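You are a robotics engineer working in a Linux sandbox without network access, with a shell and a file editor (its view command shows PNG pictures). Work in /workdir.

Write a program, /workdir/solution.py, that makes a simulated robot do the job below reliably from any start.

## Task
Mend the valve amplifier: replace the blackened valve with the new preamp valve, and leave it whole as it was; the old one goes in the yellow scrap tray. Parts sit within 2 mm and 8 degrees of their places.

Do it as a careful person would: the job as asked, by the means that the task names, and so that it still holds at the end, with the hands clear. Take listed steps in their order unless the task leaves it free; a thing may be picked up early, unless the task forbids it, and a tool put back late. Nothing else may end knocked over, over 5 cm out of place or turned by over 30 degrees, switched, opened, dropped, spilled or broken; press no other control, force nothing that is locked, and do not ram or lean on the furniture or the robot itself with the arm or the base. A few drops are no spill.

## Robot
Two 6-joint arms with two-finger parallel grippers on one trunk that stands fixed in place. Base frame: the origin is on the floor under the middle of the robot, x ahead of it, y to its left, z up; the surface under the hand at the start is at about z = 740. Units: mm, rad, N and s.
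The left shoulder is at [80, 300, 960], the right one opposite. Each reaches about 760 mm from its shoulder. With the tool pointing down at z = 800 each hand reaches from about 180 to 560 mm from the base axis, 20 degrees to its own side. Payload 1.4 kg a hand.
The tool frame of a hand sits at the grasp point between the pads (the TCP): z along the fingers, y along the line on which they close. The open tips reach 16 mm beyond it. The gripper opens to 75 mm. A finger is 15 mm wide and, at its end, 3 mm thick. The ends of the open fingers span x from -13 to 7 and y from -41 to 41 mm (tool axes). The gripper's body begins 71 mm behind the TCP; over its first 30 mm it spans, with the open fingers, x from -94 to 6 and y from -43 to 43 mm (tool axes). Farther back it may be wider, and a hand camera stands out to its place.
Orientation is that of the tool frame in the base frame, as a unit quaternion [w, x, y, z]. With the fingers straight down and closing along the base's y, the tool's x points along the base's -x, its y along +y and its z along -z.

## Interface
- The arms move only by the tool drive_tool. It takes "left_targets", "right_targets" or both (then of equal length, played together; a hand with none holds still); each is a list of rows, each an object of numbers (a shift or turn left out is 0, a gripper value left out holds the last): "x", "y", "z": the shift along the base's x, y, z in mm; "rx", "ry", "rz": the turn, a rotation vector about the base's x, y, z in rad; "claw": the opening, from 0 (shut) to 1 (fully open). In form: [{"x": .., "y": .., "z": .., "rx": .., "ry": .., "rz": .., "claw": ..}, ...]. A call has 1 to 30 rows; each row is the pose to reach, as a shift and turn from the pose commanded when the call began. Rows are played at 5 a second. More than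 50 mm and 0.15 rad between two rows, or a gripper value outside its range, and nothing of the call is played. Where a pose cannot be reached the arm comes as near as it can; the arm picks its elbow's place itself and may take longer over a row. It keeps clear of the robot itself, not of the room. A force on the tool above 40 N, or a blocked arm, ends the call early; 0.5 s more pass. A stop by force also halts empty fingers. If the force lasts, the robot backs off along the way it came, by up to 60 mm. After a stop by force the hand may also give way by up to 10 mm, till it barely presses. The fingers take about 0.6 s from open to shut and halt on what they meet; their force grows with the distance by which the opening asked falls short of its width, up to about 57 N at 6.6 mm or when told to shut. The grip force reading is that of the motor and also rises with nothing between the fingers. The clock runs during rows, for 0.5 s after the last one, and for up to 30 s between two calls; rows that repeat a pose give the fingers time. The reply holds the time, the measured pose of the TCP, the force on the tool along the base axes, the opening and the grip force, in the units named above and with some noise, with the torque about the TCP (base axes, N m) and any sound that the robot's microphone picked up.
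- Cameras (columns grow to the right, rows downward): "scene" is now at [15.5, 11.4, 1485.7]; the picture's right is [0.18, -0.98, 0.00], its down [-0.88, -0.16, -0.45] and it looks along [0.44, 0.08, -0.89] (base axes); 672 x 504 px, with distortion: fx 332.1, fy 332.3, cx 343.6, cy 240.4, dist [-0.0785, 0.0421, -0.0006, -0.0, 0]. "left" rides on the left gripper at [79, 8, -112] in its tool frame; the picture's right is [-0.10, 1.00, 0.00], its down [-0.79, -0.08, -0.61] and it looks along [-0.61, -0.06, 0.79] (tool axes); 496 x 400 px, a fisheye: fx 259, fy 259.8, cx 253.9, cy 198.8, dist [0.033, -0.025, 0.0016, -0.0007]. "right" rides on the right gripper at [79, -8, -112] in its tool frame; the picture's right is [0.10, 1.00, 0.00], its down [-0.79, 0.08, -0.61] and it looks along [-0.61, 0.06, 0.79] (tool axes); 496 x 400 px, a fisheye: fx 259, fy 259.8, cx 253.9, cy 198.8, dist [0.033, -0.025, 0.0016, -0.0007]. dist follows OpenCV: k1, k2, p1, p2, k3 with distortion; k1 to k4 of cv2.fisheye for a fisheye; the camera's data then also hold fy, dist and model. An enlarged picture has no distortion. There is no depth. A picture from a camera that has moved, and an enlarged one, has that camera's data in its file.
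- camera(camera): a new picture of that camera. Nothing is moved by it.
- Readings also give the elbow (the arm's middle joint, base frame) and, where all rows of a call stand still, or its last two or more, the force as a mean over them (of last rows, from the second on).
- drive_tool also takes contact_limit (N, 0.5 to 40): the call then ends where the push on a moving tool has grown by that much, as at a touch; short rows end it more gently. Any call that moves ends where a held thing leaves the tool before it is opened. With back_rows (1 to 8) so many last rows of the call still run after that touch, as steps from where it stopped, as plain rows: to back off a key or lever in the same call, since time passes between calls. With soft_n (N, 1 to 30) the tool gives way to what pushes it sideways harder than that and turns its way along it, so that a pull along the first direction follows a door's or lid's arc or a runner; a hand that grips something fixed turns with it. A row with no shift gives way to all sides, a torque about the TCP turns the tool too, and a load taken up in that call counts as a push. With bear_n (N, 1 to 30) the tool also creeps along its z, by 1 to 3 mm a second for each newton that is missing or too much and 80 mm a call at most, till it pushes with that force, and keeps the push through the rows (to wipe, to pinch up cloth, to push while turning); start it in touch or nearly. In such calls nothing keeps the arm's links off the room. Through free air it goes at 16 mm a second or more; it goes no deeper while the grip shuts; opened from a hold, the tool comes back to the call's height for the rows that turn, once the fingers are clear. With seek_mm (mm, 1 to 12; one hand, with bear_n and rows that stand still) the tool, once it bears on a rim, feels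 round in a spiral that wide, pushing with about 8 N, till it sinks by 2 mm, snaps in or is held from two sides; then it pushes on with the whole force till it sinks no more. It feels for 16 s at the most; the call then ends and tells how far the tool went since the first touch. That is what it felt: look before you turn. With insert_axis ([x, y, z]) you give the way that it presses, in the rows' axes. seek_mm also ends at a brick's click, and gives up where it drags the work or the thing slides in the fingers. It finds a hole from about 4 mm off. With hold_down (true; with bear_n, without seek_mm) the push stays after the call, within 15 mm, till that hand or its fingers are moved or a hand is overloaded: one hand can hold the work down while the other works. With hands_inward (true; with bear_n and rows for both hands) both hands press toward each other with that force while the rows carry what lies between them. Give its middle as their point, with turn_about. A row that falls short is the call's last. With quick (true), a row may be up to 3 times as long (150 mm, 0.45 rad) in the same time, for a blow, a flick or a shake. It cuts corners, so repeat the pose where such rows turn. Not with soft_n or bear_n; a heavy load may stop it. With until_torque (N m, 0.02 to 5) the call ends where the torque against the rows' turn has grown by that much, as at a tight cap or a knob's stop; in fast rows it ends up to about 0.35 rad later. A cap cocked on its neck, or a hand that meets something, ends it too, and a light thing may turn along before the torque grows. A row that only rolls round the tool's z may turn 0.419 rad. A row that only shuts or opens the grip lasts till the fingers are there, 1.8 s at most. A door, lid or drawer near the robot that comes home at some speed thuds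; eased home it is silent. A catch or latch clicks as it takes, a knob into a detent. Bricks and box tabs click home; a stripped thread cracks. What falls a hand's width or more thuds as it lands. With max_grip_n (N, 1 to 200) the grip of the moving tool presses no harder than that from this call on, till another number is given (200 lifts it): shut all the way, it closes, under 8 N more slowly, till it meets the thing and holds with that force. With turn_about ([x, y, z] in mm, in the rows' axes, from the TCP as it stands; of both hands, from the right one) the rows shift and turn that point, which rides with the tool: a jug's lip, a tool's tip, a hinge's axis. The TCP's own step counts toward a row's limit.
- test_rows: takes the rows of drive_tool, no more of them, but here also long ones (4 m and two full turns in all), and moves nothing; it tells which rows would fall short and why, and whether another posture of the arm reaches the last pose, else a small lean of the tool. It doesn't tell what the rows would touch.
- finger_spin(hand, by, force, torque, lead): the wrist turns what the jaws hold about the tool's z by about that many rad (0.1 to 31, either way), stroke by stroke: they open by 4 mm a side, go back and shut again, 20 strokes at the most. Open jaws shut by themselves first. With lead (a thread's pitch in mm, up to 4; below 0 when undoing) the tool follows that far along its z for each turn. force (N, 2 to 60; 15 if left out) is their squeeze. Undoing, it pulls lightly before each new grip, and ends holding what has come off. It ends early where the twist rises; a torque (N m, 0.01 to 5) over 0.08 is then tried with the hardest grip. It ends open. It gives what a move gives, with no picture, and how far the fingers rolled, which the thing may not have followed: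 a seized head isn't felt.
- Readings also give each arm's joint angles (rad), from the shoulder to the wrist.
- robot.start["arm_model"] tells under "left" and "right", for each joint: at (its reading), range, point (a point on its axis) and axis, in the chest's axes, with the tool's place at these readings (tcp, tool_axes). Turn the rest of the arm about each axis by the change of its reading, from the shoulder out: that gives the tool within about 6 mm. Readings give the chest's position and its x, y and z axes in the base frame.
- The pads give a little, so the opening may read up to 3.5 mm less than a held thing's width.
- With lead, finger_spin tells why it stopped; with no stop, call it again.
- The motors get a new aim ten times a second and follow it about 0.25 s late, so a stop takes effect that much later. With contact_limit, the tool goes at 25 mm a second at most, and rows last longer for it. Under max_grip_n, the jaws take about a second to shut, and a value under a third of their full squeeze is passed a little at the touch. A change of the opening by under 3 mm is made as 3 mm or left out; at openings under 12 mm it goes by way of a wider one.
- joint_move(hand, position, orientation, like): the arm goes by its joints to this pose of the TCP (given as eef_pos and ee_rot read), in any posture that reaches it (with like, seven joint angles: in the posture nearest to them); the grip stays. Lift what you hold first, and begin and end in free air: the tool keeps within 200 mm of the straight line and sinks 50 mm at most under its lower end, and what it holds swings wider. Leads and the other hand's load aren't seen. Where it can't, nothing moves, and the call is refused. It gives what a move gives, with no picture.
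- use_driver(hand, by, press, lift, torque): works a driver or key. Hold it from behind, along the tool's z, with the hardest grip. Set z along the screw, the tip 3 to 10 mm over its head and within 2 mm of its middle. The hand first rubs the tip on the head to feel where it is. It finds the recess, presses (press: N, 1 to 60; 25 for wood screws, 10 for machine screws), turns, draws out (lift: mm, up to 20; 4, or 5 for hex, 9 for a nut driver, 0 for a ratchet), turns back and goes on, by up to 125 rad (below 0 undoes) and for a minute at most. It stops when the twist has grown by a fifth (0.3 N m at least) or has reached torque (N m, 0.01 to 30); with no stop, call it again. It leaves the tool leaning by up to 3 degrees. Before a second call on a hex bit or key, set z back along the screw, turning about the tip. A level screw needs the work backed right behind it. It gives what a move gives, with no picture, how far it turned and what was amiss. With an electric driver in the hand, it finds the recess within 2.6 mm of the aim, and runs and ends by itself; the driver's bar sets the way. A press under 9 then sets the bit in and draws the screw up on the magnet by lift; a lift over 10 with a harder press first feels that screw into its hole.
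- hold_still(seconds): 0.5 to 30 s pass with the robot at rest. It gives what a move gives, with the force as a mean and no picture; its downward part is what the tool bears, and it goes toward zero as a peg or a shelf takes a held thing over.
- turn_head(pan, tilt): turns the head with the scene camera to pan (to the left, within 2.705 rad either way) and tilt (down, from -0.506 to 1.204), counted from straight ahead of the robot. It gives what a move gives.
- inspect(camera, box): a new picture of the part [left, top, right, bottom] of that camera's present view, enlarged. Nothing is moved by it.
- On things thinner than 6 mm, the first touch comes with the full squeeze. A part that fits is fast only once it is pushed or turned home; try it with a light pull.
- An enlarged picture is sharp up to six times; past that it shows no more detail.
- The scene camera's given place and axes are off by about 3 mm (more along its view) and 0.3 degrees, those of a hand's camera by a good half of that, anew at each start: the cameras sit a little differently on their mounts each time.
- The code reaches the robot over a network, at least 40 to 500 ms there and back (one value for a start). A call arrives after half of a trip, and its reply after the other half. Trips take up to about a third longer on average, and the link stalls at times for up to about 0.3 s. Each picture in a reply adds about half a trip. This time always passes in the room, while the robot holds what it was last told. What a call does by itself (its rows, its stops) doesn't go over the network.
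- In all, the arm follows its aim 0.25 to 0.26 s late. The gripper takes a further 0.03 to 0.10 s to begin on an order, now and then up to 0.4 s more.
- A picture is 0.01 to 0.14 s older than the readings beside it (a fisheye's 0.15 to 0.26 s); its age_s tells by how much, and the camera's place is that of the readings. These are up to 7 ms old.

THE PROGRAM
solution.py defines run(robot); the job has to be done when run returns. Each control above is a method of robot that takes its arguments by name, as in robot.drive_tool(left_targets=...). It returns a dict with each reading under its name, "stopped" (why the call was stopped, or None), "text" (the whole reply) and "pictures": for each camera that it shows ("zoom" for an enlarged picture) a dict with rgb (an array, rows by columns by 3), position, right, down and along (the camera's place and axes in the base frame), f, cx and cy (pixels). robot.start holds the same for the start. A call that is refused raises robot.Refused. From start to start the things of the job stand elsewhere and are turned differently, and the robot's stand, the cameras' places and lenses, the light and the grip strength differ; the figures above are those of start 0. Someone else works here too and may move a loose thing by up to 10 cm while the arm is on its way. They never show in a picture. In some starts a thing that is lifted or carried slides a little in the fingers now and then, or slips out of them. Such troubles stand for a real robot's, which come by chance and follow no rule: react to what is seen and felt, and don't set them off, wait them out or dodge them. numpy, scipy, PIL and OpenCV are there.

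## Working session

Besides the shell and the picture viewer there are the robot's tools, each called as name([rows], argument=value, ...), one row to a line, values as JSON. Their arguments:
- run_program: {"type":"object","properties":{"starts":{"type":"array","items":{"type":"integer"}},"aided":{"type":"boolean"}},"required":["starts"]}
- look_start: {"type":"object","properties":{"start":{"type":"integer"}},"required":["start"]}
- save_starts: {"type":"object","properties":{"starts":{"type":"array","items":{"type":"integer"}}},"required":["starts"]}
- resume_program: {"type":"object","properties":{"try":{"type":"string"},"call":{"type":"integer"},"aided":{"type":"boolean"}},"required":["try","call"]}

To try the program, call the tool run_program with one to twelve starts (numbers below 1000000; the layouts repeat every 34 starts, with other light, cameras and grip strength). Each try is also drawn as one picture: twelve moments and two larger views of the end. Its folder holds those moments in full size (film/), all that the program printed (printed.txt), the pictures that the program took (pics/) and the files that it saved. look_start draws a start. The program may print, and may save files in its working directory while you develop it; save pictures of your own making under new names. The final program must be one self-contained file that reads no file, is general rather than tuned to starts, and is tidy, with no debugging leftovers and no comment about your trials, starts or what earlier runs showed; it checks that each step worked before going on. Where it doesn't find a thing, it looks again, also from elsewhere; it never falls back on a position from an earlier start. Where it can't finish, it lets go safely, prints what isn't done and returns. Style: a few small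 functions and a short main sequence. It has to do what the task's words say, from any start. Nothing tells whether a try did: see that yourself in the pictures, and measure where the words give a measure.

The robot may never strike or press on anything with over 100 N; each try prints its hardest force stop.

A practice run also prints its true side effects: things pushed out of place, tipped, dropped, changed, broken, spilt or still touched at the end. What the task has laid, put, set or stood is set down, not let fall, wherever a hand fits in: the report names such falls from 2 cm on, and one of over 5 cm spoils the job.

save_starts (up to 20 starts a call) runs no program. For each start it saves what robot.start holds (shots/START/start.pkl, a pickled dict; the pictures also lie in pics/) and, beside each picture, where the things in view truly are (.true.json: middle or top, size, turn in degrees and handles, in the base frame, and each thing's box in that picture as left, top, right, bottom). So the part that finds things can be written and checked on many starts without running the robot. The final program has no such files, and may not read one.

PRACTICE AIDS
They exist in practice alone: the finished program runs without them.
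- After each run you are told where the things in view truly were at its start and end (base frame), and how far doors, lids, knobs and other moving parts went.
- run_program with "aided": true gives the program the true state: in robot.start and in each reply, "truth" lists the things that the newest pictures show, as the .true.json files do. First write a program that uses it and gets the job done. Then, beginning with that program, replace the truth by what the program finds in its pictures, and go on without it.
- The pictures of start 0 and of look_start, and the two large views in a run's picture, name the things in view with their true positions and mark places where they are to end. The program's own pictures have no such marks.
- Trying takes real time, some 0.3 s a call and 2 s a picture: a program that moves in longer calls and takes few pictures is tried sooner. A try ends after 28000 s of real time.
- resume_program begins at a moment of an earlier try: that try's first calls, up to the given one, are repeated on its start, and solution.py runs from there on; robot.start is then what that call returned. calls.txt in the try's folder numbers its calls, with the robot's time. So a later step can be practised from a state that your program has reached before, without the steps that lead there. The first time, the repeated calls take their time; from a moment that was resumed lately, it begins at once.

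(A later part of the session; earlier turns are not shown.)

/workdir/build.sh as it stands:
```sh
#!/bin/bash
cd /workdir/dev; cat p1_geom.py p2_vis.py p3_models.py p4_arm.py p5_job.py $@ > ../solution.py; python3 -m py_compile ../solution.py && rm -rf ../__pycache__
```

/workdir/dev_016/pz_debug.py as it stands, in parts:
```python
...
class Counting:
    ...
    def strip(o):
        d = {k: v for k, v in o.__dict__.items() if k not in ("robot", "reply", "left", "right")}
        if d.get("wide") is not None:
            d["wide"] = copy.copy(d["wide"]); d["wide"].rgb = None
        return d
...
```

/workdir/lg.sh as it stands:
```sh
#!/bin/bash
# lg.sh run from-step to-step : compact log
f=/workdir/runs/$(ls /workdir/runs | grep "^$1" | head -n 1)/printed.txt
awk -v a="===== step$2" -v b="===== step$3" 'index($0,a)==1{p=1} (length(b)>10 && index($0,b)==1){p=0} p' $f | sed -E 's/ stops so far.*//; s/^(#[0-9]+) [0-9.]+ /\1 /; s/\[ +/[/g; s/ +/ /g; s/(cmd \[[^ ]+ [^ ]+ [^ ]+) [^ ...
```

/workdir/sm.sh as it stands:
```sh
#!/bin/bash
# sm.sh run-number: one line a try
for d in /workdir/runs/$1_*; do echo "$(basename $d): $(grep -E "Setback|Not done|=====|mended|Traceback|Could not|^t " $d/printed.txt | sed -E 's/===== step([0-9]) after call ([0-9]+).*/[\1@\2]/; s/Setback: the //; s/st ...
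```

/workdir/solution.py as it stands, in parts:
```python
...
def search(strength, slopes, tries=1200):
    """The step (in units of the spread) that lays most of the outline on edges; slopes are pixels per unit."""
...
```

```bash
cd /workdir && ./sm.sh 048; ./lg.sh 047_start238 5 | head -n 24; echo; ./lg.sh 047_start240 5 | head -n 24; echo; ./lg.sh 047_start242 4 5 | head -n 30
```

```text
048_start244: [0@0] [1@55] [2@97] [3@133] [4@181] [5@258] The amplifier is mended. t None cpu 53 
048_start245: [0@0] [1@48] [2@87] [3@126] [4@171] [5@232] The amplifier is mended. t None cpu 52 
048_start246: [0@0] cage slipped out of the left hand. [1@74] [2@115] [3@150] [4@207] [5@263] The amplifier is mended. t None cpu 77 
048_start247: [0@0] [1@52] [2@92] [3@129] [4@175] [5@235] The amplifier is mended. t None cpu 51 
048_start248: [0@0] cage slipped out of the left hand. [1@101] [2@142] [3@179] [4@228] [5@289] The amplifier is mended. t None cpu 102 
048_start249: [0@0] [1@51] [2@93] [3@128] [4@176] [5@239] cage is not to be seen where it was looked for. cage slipped out of the left hand. The amplifier is mended. t None cpu 96 
048_start250: [0@0] [1@46] [2@87] [3@124] [4@166] [5@224] The amplifier is mended. t None cpu 52 
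048_start251: [0@0] [1@51] [2@90] [3@129] [4@175] [5@233] The amplifier is mended. t None cpu 53 
048_start252: [0@0] [1@45] [2@88] [3@129] [4@182] [5@240] The amplifier is mended. t None cpu 59 
048_start253: [0@0] [1@47] [2@89] [3@127] [4@173] [5@231] The amplifier is mended. t None cpu 52 
048_start254: [0@0] [1@48] [2@93] [3@127] [4@171] [5@227] The amplifier is mended. t None cpu 56 
048_start255: [0@0] [1@53] [2@95] [3@135] [4@188] [5@246] The amplifier is mended. t None cpu 59 
===== step5 after call 236 cpu 46
--- survey step5 after call 236
 fit79 survey<survey [425. 26.2 804.4 0. 0. 0.1] d [-0. -0. 0. 0. 0. 0.] share 0.80 n 385
 fit80 best<look_for<locate [299.3 -148.4 737. -3.1 -2.6 -1. ] d [2.7 -3.2 -5.4 -3.5 -2. 18.9] share 0.61 n 222
#241 l move<travel<fetch [294.6 -142.8 950.7] cmd [24.2 -565. -52.3] short [-0.5 0.6 -0.7] F [-2.9 4.5 -0.6] w 61.2 0.1
#242 l move<travel<fetch [292.1 -141.8 910.8] cmd [-0.5 0.6 -40.] short [2. -0.4 -0.1] F [-0.3 0.5 2.2] w 61.2 0.0
 truth cage [311, -68, 799] 2 0
 fit81 anchor<see<fetch [421.4 15.3 804.7 -2.2 0.8 0.9] d [-3.6 -10.9 0.3 -2.2 0.8 0.8] share 0.09 n 28
 fit82 anchor<see<fetch [421.3 15.3 804.6 -2.3 0.8 0.9] d [-3.7 -10.9 0.2 -2.3 0.8 0.8] share 0.09 n 28
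 fit83 anchor<see<fetch [417.2 10.4 798.6 -2.9 1.9 -0.2] d [-7.8 -15.8 -5.8 -2.9 1.9 -0.3] share 0.45 n 34
 fit84 best<see<fetch [296.8 -141.9 753.4 -1.7 1.4 1.5] d [-2.5 6.5 16.4 1.4 4. 2.4] share 0.26 n 82
Setback: the cage is not to be seen where it was looked for.
--- survey step5 after call 243
#244 l move<rise<travel<park<survey [293.4 -144.1 947.4] cmd [0. 0. 39.2] short [-1.3 2.3 2.6] F [0.1 -0.6 -2.2] w 61.2 0.0
#245 l move<travel<park<survey<survey [271.4 421.1 1002.3] cmd [-23.4 564.1 52.6] short [-1.4 -1.1 -2.3] F [-1. -0.8 -2. ] w 61.2 0.1
 fit85 best<find<find<survey<survey [426.3 27.3 805. 0. 0. 0. ] d [-3.7 -17.7 3. 0. 0. 12. ] share 0.65 n 328
 fit86 survey<survey [425.7 26. 805.2 0. 0. 0. ] d [-0.6 -1.3 0.2 0. 0. 0. ] share 0.66 n 344
 fit87 best<look_for<locate [315.5 -74.8 741.5 -2.3 -3.2 1. ] d [-1.1 -4.6 -1.7 -2.6 -3. 10.9] share 0.64 n 188
#250 l move<travel<fetch [306.2 -67.1 948.8] cmd [37.6 -491.4 -52.3] short [2.8 -3.2 1.2] F [-2.6 2.1 0.1] w 61.2 0.0
#251 l move<travel<fetch [309.4 -71.5 923.2] cmd [2.8 -3.2 -26.6] short [-0.4 1.2 -1.] F [-1.1 0.1 1.8] w 61.2 0.1
 fit88 anchor<see<fetch [421.9 40.2 810. 4.3 -0.6 0.1] d [-3.8 14.2 4.8 4.3 -0.6 0. ] share 0.31 n 13
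 fit89 anchor<see<fetch [433.6 34.5 821.2 8.9 -3.6 -5.8] d [7.9 8.5 16. 8.9 -3.6 -5.9] share 0.45 n 19
 fit90 anchor<see<fetch [434. 34.7 821.8 9.1 -3.5 -6.1] d [8.3 8.7 16.6 9.1 -3.5 -6.2] share 0.43 n 18
 fit91 best<see<fetch [301.4 -77.3 752.4 -1.1 -0.3 1.7] d [-14.1 -2.5 10.9 1.1 2.9 0.7] share 0.82 n 164

===== step5 after call 266 cpu 56
--- survey step5 after call 266
 fit94 survey<survey [473.6 29.4 805.5 0. 0. 0.1] d [-0. 0. 0. 0. 0. -0.] share 0.84 n 423
 fit95 best<look_for<locate [335.6 -141.9 742.4 0.6 4.1 0.3] d [5.6 1.6 -1.1 0.2 4.2 -9.8] share 0.58 n 180
#271 l move<travel<fetch [346.5 -147.4 952.4] cmd [74.1 -566.7 -48.] short [-2.7 4.3 -2.4] F [-4.2 5.4 -1. ] w 61.2 0.1
#272 l move<travel<fetch [340.5 -138.6 915.6] cmd [-2.7 4.3 -36.3] short [3.3 -4.5 0.5] F [0.7 -1. 1.4] w 61.2 0.1
#273 l move<settle<fetch [344. -143.9 916.5] cmd [3.3 -4.5 0.5] short [-0.2 0.8 -0.4] F [0.9 -1.4 2.3] w 61.2 0.0
 truth cage [316, -85, 799] 0 0
 fit96 anchor<see<fetch [473.5 28.6 805.4 -0.2 0. 0.2] d [-0.1 -0.8 -0.1 -0.2 0. 0. ] share 0.06 n 20
 fit97 anchor<see<fetch [473.5 28.6 805.4 -0.2 0. 0.2] d [-0.1 -0.8 -0.1 -0.2 0. 0. ] share 0.06 n 20
 fit98 anchor<see<fetch [473.5 28.6 805.4 -0.2 0. 0.2] d [-0.1 -0.8 -0.1 -0.2 0. 0. ] share 0.06 n 20
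 fit99 best<see<fetch [353.8 -118.3 732.6 5.8 1.9 -1.7] d [18.2 23.6 -9.8 5.2 -2.2 -2.2] share 0.20 n 37
Setback: the cage is not to be seen where it was looked for.
--- survey step5 after call 274
#275 l move<rise<travel<park<survey [346.8 -147.3 945.1] cmd [0. 0. 33.5] short [-2.8 3.4 4.9] F [0.3 0.2 -2.7] w 61.2 0.1
#276 l move<travel<park<survey<survey [268.7 420. 1004.3] cmd [-76.8 567.3 54.9] short [1.3 0. -4.3] F [-1.9 -1.3 -1.7] w 61.2 0.1
 fit100 best<find<find<survey<survey [474.6 30.2 805.3 0. 0. -0. ] d [-0.4 -9.8 3.3 0. 0. 6. ] share 0.79 n 378
 fit101 survey<survey [473.9 28.9 805.6 0. 0. 0.1] d [-0.7 -1.3 0.4 0. 0. 0.2] share 0.84 n 409
 fit102 best<look_for<locate [316.4 -86.9 740.8 -1. -1.3 -0.2] d [-3.5 -4.3 -2.8 -1.1 -1.3 9.7] share 0.73 n 237
#281 l move<travel<fetch [312.1 -80.5 947.6] cmd [45. -504.9 -54.3] short [1.6 -4.4 2.4] F [-3.1 3.3 -0.8] w 61.2 0.1
#282 l move<travel<fetch [313.3 -84.9 923.4] cmd [1.6 -4.4 -25.8] short [0.4 0. -1.6] F [-0.1 -0.2 1. ] w 61.2 0.1
 fit103 anchor<see<fetch [474.8 28.5 805.5 -0.9 -0.1 0.2] d [0.8 -0.4 -0.1 -0.9 -0.1 0.1] share 0.94 n 50
 fit104 anchor<see<fetch [474.5 29.1 805.6 -1.1 -0.1 0.2] d [0.6 0.2 -0.1 -1.1 -0.1 0. ] share 0.94 n 51
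 fit105 anchor<see<fetch [473.8 30.4 806.4 -1.2 -0.1 0.1] d [-0.1 1.5 0.8 -1.2 -0.1 -0. ] share 0.94 n 51

===== step4 after call 184 cpu 39
--- survey step4 after call 184
 fit59 survey<survey [478.3 80.2 802.6 0. 0. -0.1] d [0. 0. -0.1 0. 0. -0. ] share 0.83 n 410
 fit60 best<look_for<locate [425.6 382.4 740.6 0. 0. -75.1] d [-0.1 -0.1 0. 0. 0. -0. ] share 0.70 n 69
#189 l move<travel<fetch [426.1 379.9 952. ] cmd [156.4 -40.8 -51.6] short [-0.5 2.4 -2.] F [-2.8 -1.4 -1. ] w 67.8 0.1
#190 l move<travel<fetch [422.8 382.3 837.1] cmd [-0.5 2.4 -115.4] short [2.8 0. -0.5] F [-0.5 -1. 2.2] w 67.8 0.1
 truth shield [482, 429, 773] -68 0
 fit61 anchor<see<fetch [479.7 81.5 797.7 1.1 -0.5 -0.2] d [1.3 1.3 -4.9 1.1 -0.5 -0.1] share 0.73 n 129
 fit62 best<see<fetch [425.7 381.9 740.7 -0. -0. -75.1] d [0.1 -0.4 0.1 -0. -0. -0. ] share 0.00 n 0
Setback: the shield can is not to be seen where it was looked for.
--- survey step4 after call 191
#192 l move<rise<travel<park<survey [422.2 384.2 946.5] cmd [0. 0. 113.2] short [-0.7 -2.5 3.5] F [0.8 -0.6 -1.7] w 67.8 0.1
#193 l move<travel<park<survey<survey [272.1 419. 1002.9] cmd [-152.2 35.8 53.5] short [-2.1 1. -2.9] F [1.1 0.5 1.7] w 67.8 0.0
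 fit63 best<find<find<survey<survey [478.5 81.4 803.1 0. 0. -0. ] d [-1.5 -3.6 1.1 0. 0. -12. ] share 0.81 n 405
 fit64 survey<survey [478.2 80.3 802.8 0. 0. -0.1] d [-0.3 -1.2 -0.3 0. 0. -0.1] share 0.84 n 407
 fit65 best<look_for<locate [482.8 428.3 742.3 0. 0. -75.1] d [12.2 1. 1.5 0. 0. -0. ] share 0.67 n 66
#198 l move<travel<fetch [481.9 427.6 948.8] cmd [210.7 9.4 -52.9] short [0.9 0.8 1.2] F [-3.4 -1.2 -2.1] w 67.8 0.1
#199 l move<travel<fetch [480.8 427.6 846.8] cmd [0.9 0.8 -103.5] short [2. 0.8 -1.5] F [-4.6 -0.5 0.3] w 67.8 0.1
 fit66 anchor<see<fetch [475.9 79.9 806.5 -2. -0.6 -0.4] d [-2.3 -0.3 3.7 -2. -0.6 -0.3] share 0.69 n 125
 fit67 best<see<fetch [481.9 432.9 747.1 0.3 0.5 -75.1] d [-0.9 4.6 4.8 0.5 0.2 0. ] share 0.96 n 59
#201 l move<settle<fetch [480. 432.9 846.5] cmd [0.3 6.3 -5.] short [2.1 -0.3 3.6] F [4.1 2.5 -0.9] w 67.8 0.0
#202 l move<settle<fetch [484.6 433.3 850.2] cmd [2.1 -0.3 3.6] short [-2.5 -0.7 -0.1] F [-1.6 -0.8 -1.5] w 67.8 0.0
#203 l move<settle<fetch [481.5 430.9 819.5] cmd [-2.5 -0.7 -35.1] short [0.6 1.7 -4.4] F [-1. 0.8 2. ] w 67.8 0.0
 fit68 anchor<see<fetch [478.7 78. 802.1 0.2 0.3 -0.1] d [0.5 -2.3 -0.7 0.2 0.3 -0. ] share 0.71 n 86
 fit69 best<see<fetch [481.7 435.1 746.9 0.8 1.1 -75.1] d [-0.2 2.1 -0.2 0.8 0.1 -0. ] share 0.88 n 54
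#205 l move<settle<fetch [484.6 433.2 813.5] cmd [1.2 1. -3.9] short [-2.7 1.1 1.3] F [-4.5 -1.6 1.2] w 67.8 0.0
#206 l move<settle<fetch [481.3 434. 812. ] cmd [-2.7 1.1 1.3] short [0.6 0.3 2.8] F [4.4 2. -1. ] w 67.8 0.0
#207 l move<settle<fetch [482.5 435.9 787.6] cmd [0.6 0.3 -29.2] short [-0.6 -1.6 -4.8] F [0.3 -0.1 1.8] w 67.8 0.0
#208 l move<settle<fetch [482.5 434.6 784.1] cmd [-0.6 -1.6 -4.8] short [-0.6 -0.3 -1.3] F [-0.8 -0.7 2. ] w 67.8 0.0
#209 l set_opening<fetch [481.6 434.2 781.5] cmd [0. 0. 0.] short [0.9 0.4 2.6] F [-4.1 -0.8 1.3] w 40.7 25.9
```

```bash
cd /workdir && ./build.sh && wc solution.py && awk 'length>120{print FILENAME": "FNR": "length}' solution.py; python3 - <<'E'
import ast, re, collections
src = open('solution.py').read(); tree = ast.parse(src)
words = collections.Counter(re.findall(r'[A-Za-z_]\w*', src))
defined = set()
for n in ast.walk(tree):
    if isinstance(n, (ast.FunctionDef, ast.ClassDef)): defined.add(n.name)
    elif isinstance(n, ast.Name) and isinstance(n.ctx, ast.Store): defined.add(n.id)
    elif isinstance(n, ast.Attribute) and isinstance(n.ctx, ast.Store): defined.add(n.attr)
    elif isinstance(n, ast.alias): defined.add(n.asname or n.name)
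print("used once:", [d for d in defined if words[d] < 2])
for f in ast.walk(tree):
    if isinstance(f, ast.FunctionDef):
        loads = {n.id for n in ast.walk(f) if isinstance(n, ast.Name) and isinstance(n.ctx, ast.Load)}
        stores = {n.id for n in ast.walk(f) if isinstance(n, ast.Name) and isinstance(n.ctx, ast.Store)} | {a.arg for a in f.args.args}
        un = stores - loads - {'_', 'self'}
        if un: print(f.name, un)
fs = [(f.end_lineno - f.lineno + 1, f.name) for f in ast.walk(tree) if isinstance(f, ast.FunctionDef)]
print(len(fs), sorted(fs)[-8:])
print([ (i+1, l.strip()) for i, l in enumerate(src.split('\n')) if '#' in l])
print([ (i+1, l.strip()) for i, l in enumerate(src.split('\n')) if re.search(r'print\(|open\(|truth|import ', l)])
E
grep -o "COLOUR\[[^]]*\]\|\"[a-z]*\"" solution.py | sort | uniq -c | sort -n | head -n 50
```

```text
 1025  6197 48237 solution.py
used once: ['run']
95 [(18, 'seat'), (19, 'see_load'), (22, 'complete'), (23, 'tip_up'), (23, 'visible_edges'), (24, 'outline'), (28, 'fetch'), (34, 'fit')]
[(21, '# ---------------------------------------------------------------- poses (4 x 4, mm)'), (68, '# ---------------------------------------------------------------- pictures and model fitting'), (313, '# ---------------------------------------------------------------- the things of the job'), (314, "# Each model has its origin in the middle of its foot, x away from its front, z up. The amplifier's origin is on"), (315, "# its deck under the middle valve; a valve's is under its base, where the pins begin."), (360, 'OFF_THE_MAT = [box((-900, 230), (-2000, 2000), (720, 725), "unknown")]    # its colour is taken from the picture'), (378, '# A way in which a part may rest: how it then looks, its pose over the table, its likely turns, the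 spread of a fit.'), (398, 'rests: list             # upright, on its side, and any others'), (399, 'home: np.ndarray        # its place on the amplifier'), (400, 'aside: np.ndarray       # its place on the table, should it have to wait'), (402, "grip: np.ndarray        # the tool's pose on it"), (403, 'width: float            # between the shut fingers'), (406, 'clearance: float        # how high its foot is carried'), (429, "# From the grip on these parts a hand's camera sees little of the amplifier, so it first looks from here."), (433, '# ---------------------------------------------------------------- the arms'), (577, '# ---------------------------------------------------------------- looking'), (743, '# ---------------------------------------------------------------- handling'), (862, '# ---------------------------------------------------------------- a part that has fallen over'), (927, '# ---------------------------------------------------------------- the job')]
[(9, 'from collections import namedtuple'), (10, 'from dataclasses import dataclass'), (12, 'import cv2'), (13, 'import numpy as np'), (14, 'from scipy.ndimage import gaussian_filter, gaussian_filter1d, label, map_coordinates, maximum_filter1d'), (15, 'from scipy.spatial.transform import Rotation'), (994, 'print(f"Setback: {trouble}.")'), (1015, 'print(f"Could not clear the {arm.side} hand: {trouble}.")'), (1023, 'print("Not done: " + "; ".join(step[0] for step in JOB[number:]) + ".")'), (1025, 'print("The amplifier is mended.")')]
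      1 "along"
      1 "amplifier"
      1 "cream"
      1 "cx"
      1 "cy"
      1 "dist"
      1 "down"
      1 "fisheye"
      1 "fy"
      1 "glass"
      1 "ignore"
      1 "model"
      1 "nearest"
      1 "position"
      1 "rgb"
      1 "rx"
      1 "ry"
      1 "rz"
      1 "snap"
      1 "stopped"
      1 "text"
      1 "tin"
      1 "unknown"
      1 "wood"
      1 "x"
      1 "y"
      1 "z"
      1 "zoom"
      1 COLOUR[colour]
      2 "brown"
      2 "cage"
      2 "f"
      2 "left"
      2 "mica"
      2 "red"
      2 "right"
      2 "rust"
      2 "soot"
      3 "scene"
      3 "smoke"
      3 COLOUR["mat"]
      4 "pictures"
      4 "steel"
      4 "yellow"
      7 "white"
      8 "black"
      8 "grey"
    116 ""
```

View /workdir/runs/048_start248/film.png

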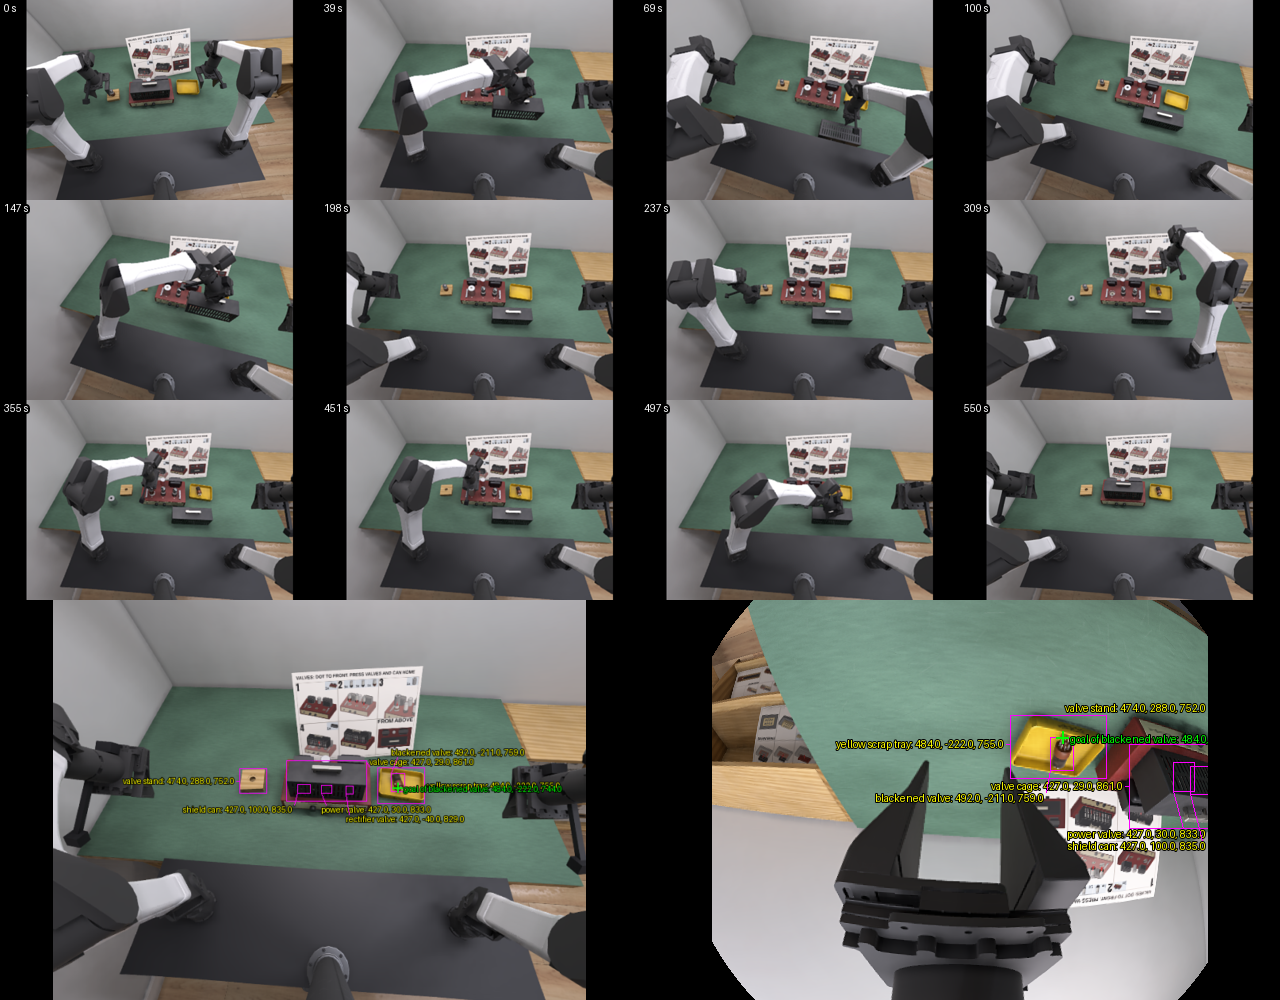

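run_program(starts=[20,21,22,23,24,25,26,27,28,29,30,31])

```text
start 20: the program ran to its end; ended at 414 s after 275 calls; force stops 0; side effects: none; picture: runs/049_start20/film.png
truly, at the start (base frame, mm): valve cage middle [427.0, 130.0, 861.0], turned -90.0 degrees; preamp valve middle [477.0, 397.0, 784.0], turned -125.0 degrees; power valve middle [427.0, 130.0, 833.0], turned -90.0 degrees; rectifier valve middle [427.0, 60.0, 829.0], turned -90.0 degrees; shield can middle [427.0, 200.0, 835.0], turned -90.0 degrees; yellow scrap tray top [506.0, -139.0, 744.0], turned -99.0 degrees; valve stand middle [477.0, 397.0, 752.0], turned -125.0 degrees; valve amplifier middle [450.0, 130.0, 800.0], turned -90.0 degrees; yellow scrap tray middle [506.0, -139.0, 755.0], turned -99.0 degrees; leaflet middle [698.0, 173.0, 873.0], turned -93.0 degrees
truly, at the end (base frame, mm): valve cage middle [427.0, 129.0, 861.0], turned -90.0 degrees; power valve middle [427.0, 130.0, 833.0], turned -90.0 degrees; rectifier valve middle [427.0, 60.0, 829.0], turned -90.0 degrees; shield can middle [427.0, 200.0, 835.0], turned -89.0 degrees; blackened valve middle [509.0, -132.0, 759.0], turned -80.0 degrees; yellow scrap tray top [506.0, -139.0, 744.0], turned -99.0 degrees; valve stand middle [477.0, 397.0, 752.0], turned -125.0 degrees; valve amplifier middle [450.0, 130.0, 800.0], turned -90.0 degrees; yellow scrap tray middle [506.0, -139.0, 755.0], turned -99.0 degrees
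The amplifier is mended.

start 21: the program ran to its end; ended at 476 s after 285 calls; force stops 0; side effects: none; picture: runs/049_start21/film.png
truly, at the start (base frame, mm): valve cage middle [377.0, -20.0, 861.0], turned -90.0 degrees; preamp valve middle [424.0, 225.0, 784.0], turned -91.0 degrees; power valve middle [377.0, -20.0, 833.0], turned -90.0 degrees; rectifier valve middle [377.0, -90.0, 829.0], turned -90.0 degrees; shield can middle [377.0, 50.0, 835.0], turned -90.0 degrees; yellow scrap tray top [464.0, -275.0, 744.0], turned -57.0 degrees; yellow scrap tray middle [464.0, -275.0, 755.0], turned -57.0 degrees; valve stand middle [424.0, 225.0, 752.0], turned -91.0 degrees; valve amplifier middle [400.0, -20.0, 800.0], turned -90.0 degrees; leaflet middle [676.0, 75.0, 873.0], turned -81.0 degrees
truly, at the end (base frame, mm): valve cage middle [377.0, -19.0, 861.0], turned -90.0 degrees; power valve middle [377.0, -20.0, 833.0], turned -90.0 degrees; rectifier valve middle [377.0, -90.0, 829.0], turned -90.0 degrees; shield can middle [377.0, 50.0, 835.0], turned -90.0 degrees; blackened valve middle [460.0, -274.0, 760.0], turned -79.0 degrees; yellow scrap tray top [464.0, -275.0, 744.0], turned -57.0 degrees; yellow scrap tray middle [464.0, -275.0, 755.0], turned -57.0 degrees; valve stand middle [425.0, 223.0, 752.0], turned -91.0 degrees
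The amplifier is mended.

start 22: the program ran to its end; ended at 490 s after 289 calls; force stops 0; side effects: none; picture: runs/049_start22/film.png
truly, at the start (base frame, mm): valve cage middle [477.0, 130.0, 861.0], turned -90.0 degrees; preamp valve middle [530.0, 360.0, 784.0], turned -90.0 degrees; power valve middle [477.0, 130.0, 833.0], turned -90.0 degrees; rectifier valve middle [477.0, 60.0, 829.0], turned -90.0 degrees; shield can middle [477.0, 200.0, 835.0], turned -90.0 degrees; yellow scrap tray top [572.0, -163.0, 744.0], turned -108.0 degrees; valve stand middle [530.0, 360.0, 752.0], turned -90.0 degrees; valve amplifier middle [500.0, 130.0, 800.0], turned -90.0 degrees; yellow scrap tray middle [572.0, -163.0, 755.0], turned -108.0 degrees; leaflet middle [772.0, 158.0, 873.0], turned -85.0 degrees
truly, at the end (base frame, mm): valve cage middle [477.0, 130.0, 861.0], turned -90.0 degrees; power valve middle [477.0, 130.0, 833.0], turned -90.0 degrees; rectifier valve middle [477.0, 60.0, 829.0], turned -90.0 degrees; shield can middle [477.0, 200.0, 835.0], turned -90.0 degrees; blackened valve middle [577.0, -161.0, 760.0], turned -78.0 degrees; yellow scrap tray top [572.0, -163.0, 744.0], turned -108.0 degrees; valve stand middle [529.0, 358.0, 752.0], turned -90.0 degrees; valve amplifier middle [500.0, 130.0, 800.0], turned -90.0 degrees
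Setback: the shield can is not to be seen where it was looked for.
The amplifier is mended.

start 23: the program ran to its end; ended at 470 s after 280 calls; force stops 0; side effects: none; picture: runs/049_start23/film.png
truly, at the start (base frame, mm): valve cage middle [377.0, -20.0, 861.0], turned -90.0 degrees; preamp valve middle [426.0, 244.0, 784.0], turned -54.0 degrees; power valve middle [377.0, -20.0, 833.0], turned -90.0 degrees; rectifier valve middle [377.0, -90.0, 829.0], turned -90.0 degrees; shield can middle [377.0, 50.0, 835.0], turned -90.0 degrees; yellow scrap tray top [435.0, -293.0, 744.0], turned -97.0 degrees; yellow scrap tray middle [435.0, -293.0, 755.0], turned -97.0 degrees; valve stand middle [426.0, 244.0, 752.0], turned -54.0 degrees; valve amplifier middle [400.0, -20.0, 800.0], turned -90.0 degrees; leaflet middle [644.0, 89.0, 873.0], turned -79.0 degrees
truly, at the end (base frame, mm): valve cage middle [377.0, -20.0, 861.0], turned -90.0 degrees; power valve middle [377.0, -20.0, 833.0], turned -90.0 degrees; rectifier valve middle [377.0, -90.0, 829.0], turned -90.0 degrees; shield can middle [377.0, 50.0, 835.0], turned -90.0 degrees; blackened valve middle [438.0, -300.0, 759.0], turned -85.0 degrees; yellow scrap tray top [435.0, -293.0, 744.0], turned -97.0 degrees; yellow scrap tray middle [435.0, -293.0, 755.0], turned -97.0 degrees; valve stand middle [426.0, 244.0, 752.0], turned -54.0 degrees
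The amplifier is mended.

start 24: the program ran to its end; ended at 498 s after 310 calls; force stops 0; side effects: none; picture: runs/049_start24/film.png
truly, at the start (base frame, mm): valve cage middle [427.0, -20.0, 861.0], turned -90.0 degrees; preamp valve middle [478.0, 233.0, 784.0], turned -85.0 degrees; power valve middle [427.0, -20.0, 833.0], turned -90.0 degrees; rectifier valve middle [427.0, -90.0, 829.0], turned -90.0 degrees; shield can middle [427.0, 50.0, 835.0], turned -90.0 degrees; yellow scrap tray top [489.0, -285.0, 744.0], turned -90.0 degrees; yellow scrap tray middle [489.0, -285.0, 755.0], turned -90.0 degrees; valve stand middle [478.0, 233.0, 752.0], turned -85.0 degrees; valve amplifier middle [450.0, -20.0, 800.0], turned -90.0 degrees; leaflet middle [740.0, -10.0, 873.0], turned -109.0 degrees
truly, at the end (base frame, mm): valve cage middle [427.0, -21.0, 861.0], turned -90.0 degrees; power valve middle [427.0, -20.0, 833.0], turned -90.0 degrees; rectifier valve middle [427.0, -90.0, 829.0], turned -90.0 degrees; shield can middle [427.0, 50.0, 835.0], turned -89.0 degrees; blackened valve middle [490.0, -285.0, 760.0], turned -79.0 degrees; yellow scrap tray top [489.0, -286.0, 744.0], turned -90.0 degrees; yellow scrap tray middle [489.0, -286.0, 755.0], turned -90.0 degrees; valve stand middle [478.0, 233.0, 752.0], turned -85.0 degrees
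The amplifier is mended.

start 25: the program ran to its end; ended at 413 s after 282 calls; force stops 0; side effects: none; picture: runs/049_start25/film.png
truly, at the start (base frame, mm): valve cage middle [477.0, 130.0, 861.0], turned -90.0 degrees; power valve middle [477.0, 130.0, 833.0], turned -90.0 degrees; rectifier valve middle [477.0, 60.0, 829.0], turned -90.0 degrees; shield can middle [477.0, 200.0, 835.0], turned -90.0 degrees; yellow scrap tray top [550.0, -142.0, 744.0], turned -90.0 degrees; valve stand middle [524.0, 391.0, 752.0], turned -85.0 degrees; valve amplifier middle [500.0, 130.0, 800.0], turned -90.0 degrees; yellow scrap tray middle [550.0, -142.0, 755.0], turned -90.0 degrees; leaflet middle [739.0, 105.0, 873.0], turned -84.0 degrees
truly, at the end (base frame, mm): valve cage middle [477.0, 129.0, 861.0], turned -90.0 degrees; power valve middle [477.0, 130.0, 833.0], turned -90.0 degrees; rectifier valve middle [477.0, 60.0, 829.0], turned -90.0 degrees; shield can middle [477.0, 200.0, 835.0], turned -90.0 degrees; blackened valve middle [557.0, -136.0, 760.0], turned -77.0 degrees; yellow scrap tray top [550.0, -142.0, 744.0], turned -90.0 degrees; valve stand middle [523.0, 391.0, 752.0], turned -85.0 degrees; valve amplifier middle [500.0, 130.0, 800.0], turned -90.0 degrees
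The amplifier is mended.

start 26: the program ran to its end; ended at 412 s after 276 calls; force stops 0; side effects: none; picture: runs/049_start26/film.png
truly, at the start (base frame, mm): valve cage middle [427.0, 130.0, 861.0], turned -90.0 degrees; preamp valve middle [480.0, 360.0, 784.0], turned -90.0 degrees; power valve middle [427.0, 130.0, 833.0], turned -90.0 degrees; rectifier valve middle [427.0, 60.0, 829.0], turned -90.0 degrees; shield can middle [427.0, 200.0, 835.0], turned -90.0 degrees; yellow scrap tray top [521.0, -131.0, 744.0], turned -124.0 degrees; valve stand middle [480.0, 360.0, 752.0], turned -90.0 degrees; valve amplifier middle [450.0, 130.0, 800.0], turned -90.0 degrees; yellow scrap tray middle [521.0, -131.0, 755.0], turned -124.0 degrees; leaflet middle [671.0, 233.0, 873.0], turned -90.0 degrees
truly, at the end (base frame, mm): valve cage middle [427.0, 130.0, 861.0], turned -90.0 degrees; power valve middle [427.0, 130.0, 833.0], turned -90.0 degrees; rectifier valve middle [427.0, 60.0, 829.0], turned -90.0 degrees; shield can middle [427.0, 200.0, 835.0], turned -91.0 degrees; blackened valve middle [527.0, -130.0, 760.0], turned -80.0 degrees; yellow scrap tray top [521.0, -131.0, 744.0], turned -124.0 degrees; valve stand middle [480.0, 360.0, 752.0], turned -90.0 degrees; valve amplifier middle [450.0, 130.0, 800.0], turned -90.0 degrees
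The amplifier is mended.

start 27: the program ran to its end; ended at 434 s after 280 calls; force stops 0; side effects: none; picture: runs/049_start27/film.png
truly, at the start (base frame, mm): valve cage middle [377.0, 30.0, 861.0], turned -90.0 degrees; preamp valve middle [430.0, 260.0, 784.0], turned -90.0 degrees; power valve middle [377.0, 30.0, 833.0], turned -90.0 degrees; rectifier valve middle [377.0, -40.0, 829.0], turned -90.0 degrees; shield can middle [377.0, 100.0, 835.0], turned -90.0 degrees; yellow scrap tray top [434.0, -253.0, 744.0], turned -111.0 degrees; valve stand middle [430.0, 260.0, 752.0], turned -90.0 degrees; yellow scrap tray middle [434.0, -253.0, 755.0], turned -111.0 degrees; valve amplifier middle [400.0, 30.0, 800.0], turned -90.0 degrees; leaflet middle [686.0, 69.0, 873.0], turned -103.0 degrees
truly, at the end (base frame, mm): valve cage middle [377.0, 30.0, 861.0], turned -90.0 degrees; power valve middle [377.0, 30.0, 833.0], turned -90.0 degrees; rectifier valve middle [377.0, -40.0, 829.0], turned -90.0 degrees; shield can middle [377.0, 100.0, 835.0], turned -91.0 degrees; blackened valve middle [439.0, -259.0, 759.0], turned -84.0 degrees; yellow scrap tray top [434.0, -253.0, 744.0], turned -111.0 degrees; valve stand middle [430.0, 259.0, 752.0], turned -90.0 degrees; yellow scrap tray middle [434.0, -253.0, 755.0], turned -111.0 degrees
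Setback: the cage is not to be seen where it was looked for.
The amplifier is mended.

start 28: the program ran to its end; ended at 527 s after 296 calls; force stops 0; side effects: none; picture: runs/049_start28/film.png
truly, at the start (base frame, mm): valve cage middle [427.0, -20.0, 861.0], turned -90.0 degrees; preamp valve middle [479.0, 224.0, 784.0], turned -74.0 degrees; power valve middle [427.0, -20.0, 833.0], turned -90.0 degrees; rectifier valve middle [427.0, -90.0, 829.0], turned -90.0 degrees; shield can middle [427.0, 50.0, 835.0], turned -90.0 degrees; yellow scrap tray top [494.0, -274.0, 744.0], turned -122.0 degrees; yellow scrap tray middle [494.0, -274.0, 755.0], turned -122.0 degrees; valve stand middle [479.0, 224.0, 752.0], turned -74.0 degrees; valve amplifier middle [450.0, -20.0, 800.0], turned -90.0 degrees; leaflet middle [691.0, 88.0, 873.0], turned -89.0 degrees
truly, at the end (base frame, mm): valve cage middle [428.0, -19.0, 861.0], turned -90.0 degrees; power valve middle [427.0, -20.0, 833.0], turned -90.0 degrees; rectifier valve middle [427.0, -90.0, 829.0], turned -90.0 degrees; shield can middle [427.0, 50.0, 835.0], turned -90.0 degrees; blackened valve middle [492.0, -270.0, 760.0], turned -78.0 degrees; yellow scrap tray top [494.0, -274.0, 744.0], turned -122.0 degrees; yellow scrap tray middle [494.0, -274.0, 755.0], turned -122.0 degrees; valve stand middle [479.0, 224.0, 752.0], turned -74.0 degrees
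Setback: the shield can is not to be seen where it was looked for.
The amplifier is mended.

start 29: the program ran to its end; ended at 493 s after 283 calls; force stops 0; side effects: none; picture: runs/049_start29/film.png
truly, at the start (base frame, mm): valve cage middle [427.0, 130.0, 861.0], turned -90.0 degrees; preamp valve middle [481.0, 373.0, 784.0], turned -89.0 degrees; power valve middle [427.0, 130.0, 833.0], turned -90.0 degrees; rectifier valve middle [427.0, 60.0, 829.0], turned -90.0 degrees; shield can middle [427.0, 200.0, 835.0], turned -90.0 degrees; yellow scrap tray top [537.0, -156.0, 744.0], turned -86.0 degrees; valve stand middle [481.0, 373.0, 752.0], turned -89.0 degrees; valve amplifier middle [450.0, 130.0, 800.0], turned -90.0 degrees; yellow scrap tray middle [537.0, -156.0, 755.0], turned -86.0 degrees; leaflet middle [733.0, 35.0, 873.0], turned -96.0 degrees
truly, at the end (base frame, mm): valve cage middle [427.0, 130.0, 861.0], turned -90.0 degrees; power valve middle [427.0, 130.0, 833.0], turned -90.0 degrees; rectifier valve middle [427.0, 60.0, 829.0], turned -90.0 degrees; shield can middle [427.0, 200.0, 835.0], turned -90.0 degrees; blackened valve middle [544.0, -146.0, 759.0], turned -75.0 degrees; yellow scrap tray top [537.0, -156.0, 744.0], turned -86.0 degrees; valve stand middle [482.0, 374.0, 752.0], turned -89.0 degrees; valve amplifier middle [450.0, 130.0, 800.0], turned -90.0 degrees
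The amplifier is mended.

start 30: the program ran to its end; ended at 475 s after 302 calls; force stops 0; side effects: none; picture: runs/049_start30/film.png
truly, at the start (base frame, mm): valve cage middle [477.0, 80.0, 861.0], turned -90.0 degrees; preamp valve middle [525.0, 321.0, 784.0], turned -98.0 degrees; power valve middle [477.0, 80.0, 833.0], turned -90.0 degrees; rectifier valve middle [477.0, 10.0, 829.0], turned -90.0 degrees; shield can middle [477.0, 150.0, 835.0], turned -90.0 degrees; yellow scrap tray top [535.0, -183.0, 744.0], turned -71.0 degrees; valve stand middle [525.0, 321.0, 752.0], turned -98.0 degrees; yellow scrap tray middle [535.0, -183.0, 755.0], turned -71.0 degrees; valve amplifier middle [500.0, 80.0, 800.0], turned -90.0 degrees
truly, at the end (base frame, mm): valve cage middle [477.0, 80.0, 861.0], turned -90.0 degrees; power valve middle [477.0, 80.0, 833.0], turned -90.0 degrees; rectifier valve middle [477.0, 10.0, 829.0], turned -90.0 degrees; shield can middle [477.0, 150.0, 835.0], turned -90.0 degrees; blackened valve middle [544.0, -175.0, 759.0], turned -76.0 degrees; yellow scrap tray top [534.0, -183.0, 744.0], turned -71.0 degrees; valve stand middle [524.0, 320.0, 752.0], turned -98.0 degrees
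Setback: the cage slipped out of the left hand.
The amplifier is mended.

start 31: the program ran to its end; ended at 511 s after 271 calls; force stops 0; side effects: none; picture: runs/049_start31/film.png
truly, at the start (base frame, mm): valve cage middle [427.0, 80.0, 861.0], turned -90.0 degrees; preamp valve middle [474.0, 338.0, 784.0], turned -84.0 degrees; power valve middle [427.0, 80.0, 833.0], turned -90.0 degrees; rectifier valve middle [427.0, 10.0, 829.0], turned -90.0 degrees; shield can middle [427.0, 150.0, 835.0], turned -90.0 degrees; yellow scrap tray top [522.0, -196.0, 744.0], turned -64.0 degrees; valve stand middle [474.0, 338.0, 752.0], turned -84.0 degrees; yellow scrap tray middle [522.0, -196.0, 755.0], turned -64.0 degrees; valve amplifier middle [450.0, 80.0, 800.0], turned -90.0 degrees; leaflet middle [671.0, 141.0, 873.0], turned -88.0 degrees
truly, at the end (base frame, mm): valve cage middle [427.0, 79.0, 861.0], turned -90.0 degrees; power valve middle [427.0, 80.0, 833.0], turned -90.0 degrees; rectifier valve middle [427.0, 10.0, 829.0], turned -90.0 degrees; shield can middle [427.0, 150.0, 835.0], turned -90.0 degrees; blackened valve middle [533.0, -196.0, 760.0], turned -80.0 degrees; yellow scrap tray top [522.0, -196.0, 744.0], turned -64.0 degrees; valve stand middle [474.0, 338.0, 752.0], turned -84.0 degrees; yellow scrap tray middle [522.0, -196.0, 755.0], turned -64.0 degrees
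The amplifier is mended.
```

run_program(starts=[32,33])

```text
start 32: the program ran to its end; ended at 696 s after 437 calls; force stops 0; side effects: none; picture: runs/050_start32/film.png
truly, at the start (base frame, mm): valve cage middle [377.0, 30.0, 861.0], turned -90.0 degrees; preamp valve middle [423.0, 282.0, 784.0], turned -70.0 degrees; power valve middle [377.0, 30.0, 833.0], turned -90.0 degrees; rectifier valve middle [377.0, -40.0, 829.0], turned -90.0 degrees; shield can middle [377.0, 100.0, 835.0], turned -90.0 degrees; yellow scrap tray top [457.0, -270.0, 744.0], turned -126.0 degrees; valve stand middle [423.0, 282.0, 752.0], turned -70.0 degrees; yellow scrap tray middle [457.0, -270.0, 755.0], turned -126.0 degrees; valve amplifier middle [400.0, 30.0, 800.0], turned -90.0 degrees; leaflet middle [618.0, 62.0, 873.0], turned -90.0 degrees
truly, at the end (base frame, mm): valve cage middle [377.0, 29.0, 861.0], turned -90.0 degrees; power valve middle [377.0, 30.0, 833.0], turned -90.0 degrees; rectifier valve middle [377.0, -40.0, 829.0], turned -90.0 degrees; shield can middle [377.0, 100.0, 835.0], turned -86.0 degrees; blackened valve middle [463.0, -270.0, 760.0], turned -82.0 degrees; yellow scrap tray top [457.0, -270.0, 744.0], turned -126.0 degrees; valve stand middle [424.0, 282.0, 752.0], turned -70.0 degrees; yellow scrap tray middle [457.0, -270.0, 755.0], turned -126.0 degrees
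Setback: the shield can is not to be seen where it was looked for.
The amplifier is mended.

start 33: the program ran to its end; ended at 445 s after 278 calls; force stops 0; side effects: none; picture: runs/050_start33/film.png
truly, at the start (base frame, mm): valve cage middle [377.0, 30.0, 861.0], turned -90.0 degrees; preamp valve middle [431.0, 304.0, 784.0], turned -96.0 degrees; power valve middle [377.0, 30.0, 833.0], turned -90.0 degrees; rectifier valve middle [377.0, -40.0, 829.0], turned -90.0 degrees; shield can middle [377.0, 100.0, 835.0], turned -90.0 degrees; yellow scrap tray top [441.0, -252.0, 744.0], turned -102.0 degrees; valve stand middle [431.0, 304.0, 752.0], turned -96.0 degrees; yellow scrap tray middle [441.0, -252.0, 755.0], turned -102.0 degrees; valve amplifier middle [400.0, 30.0, 800.0], turned -90.0 degrees; leaflet middle [672.0, -42.0, 873.0], turned -94.0 degrees
truly, at the end (base frame, mm): valve cage middle [377.0, 29.0, 861.0], turned -90.0 degrees; power valve middle [377.0, 30.0, 833.0], turned -90.0 degrees; rectifier valve middle [377.0, -40.0, 829.0], turned -90.0 degrees; shield can middle [377.0, 100.0, 835.0], turned -90.0 degrees; blackened valve middle [448.0, -243.0, 759.0], turned -77.0 degrees; yellow scrap tray top [441.0, -252.0, 744.0], turned -102.0 degrees; valve stand middle [432.0, 304.0, 752.0], turned -96.0 degrees; yellow scrap tray middle [441.0, -252.0, 755.0], turned -102.0 degrees
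The amplifier is mended.
```

```bash
cd /workdir && ls runs/049_start30 runs/049_start30/pics | head -n 100; sed -n 170,215p runs/049_start30/calls.txt | cut -c1-170; grep -c snap runs/049_*/calls.txt
```

```text
runs/049_start30:
calls.txt
film
film.png
pics
printed.txt
solution.py

runs/049_start30/pics:
000_left.json
000_left.png
000_right.json
000_right.png
000_scene.json
000_scene.png
007_scene.json
007_scene.png
008_zoom.json
008_zoom.png
011_left.json
011_left.png
014_left.json
014_left.png
016_left.json
016_left.png
031_scene.json
031_scene.png
032_zoom.json
032_zoom.png
033_zoom.json
033_zoom.png
036_left.json
036_left.png
040_left.json
040_left.png
052_zoom.json
052_zoom.png
054_zoom.json
054_zoom.png
058_zoom.json
058_zoom.png
082_scene.json
082_scene.png
083_zoom.json
083_zoom.png
084_zoom.json
084_zoom.png
087_scene.json
087_scene.png
088_zoom.json
088_zoom.png
091_left.json
091_left.png
095_left.json
095_left.png
103_left.json
103_left.png
106_left.json
106_left.png
109_left.json
109_left.png
131_scene.json
131_scene.png
132_zoom.json
132_zoom.png
133_zoom.json
133_zoom.png
135_scene.json
135_scene.png
136_zoom.json
136_zoom.png
139_right.json
139_right.png
144_right.json
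144_right.png
147_right.json
147_right.png
158_right.json
158_right.png
173_scene.json
173_scene.png
174_zoom.json
174_zoom.png
175_zoom.json
175_zoom.png
177_scene.json
177_scene.png
178_zoom.json
178_zoom.png
181_left.json
181_left.png
183_left.json
183_left.png
193_left.json
193_left.png
194_zoom.json
194_zoom.png
196_left.json
196_left.png
197_zoom.json
170 286.8 s drive_tool
171 287.8 s drive_tool
172 287.9 s camera
173 288.1 s inspect
174 290.1 s drive_tool
175 291.3 s drive_tool
176 292.5 s drive_tool
177 293.7 s drive_tool
178 294.9 s drive_tool
179 296.1 s drive_tool
180 297.3 s drive_tool
181 298.5 s drive_tool
182 300.0 s drive_tool
183 301.4 s drive_tool
184 302.8 s drive_tool
185 304.1 s drive_tool
186 305.6 s drive_tool
187 308.0 s drive_tool
188 310.0 s drive_tool
189 312.0 s drive_tool
190 315.6 s drive_tool
191 316.7 s turn_head
192 316.8 s camera
193 317.0 s inspect
194 318.2 s turn_head
195 318.4 s camera
196 318.5 s inspect
197 318.8 s inspect
198 325.8 s drive_tool
199 328.4 s drive_tool
200 328.5 s camera
201 329.7 s drive_tool
202 331.3 s drive_tool
203 331.4 s camera
204 333.3 s drive_tool
205 335.9 s drive_tool
206 337.1 s drive_tool
207 338.5 s drive_tool
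208 340.1 s drive_tool
209 343.1 s drive_tool
210 343.2 s camera
211 348.1 s drive_tool
212 348.2 s camera
213 350.8 s drive_tool
214 351.8 s drive_tool
215 352.8 s drive_tool
runs/049_start20/calls.txt:0
runs/049_start21/calls.txt:0
runs/049_start22/calls.txt:0
runs/049_start23/calls.txt:0
runs/049_start24/calls.txt:0
runs/049_start25/calls.txt:0
runs/049_start26/calls.txt:0
runs/049_start27/calls.txt:0
runs/049_start28/calls.txt:0
runs/049_start29/calls.txt:0
runs/049_start30/calls.txt:0
runs/049_start31/calls.txt:0
```

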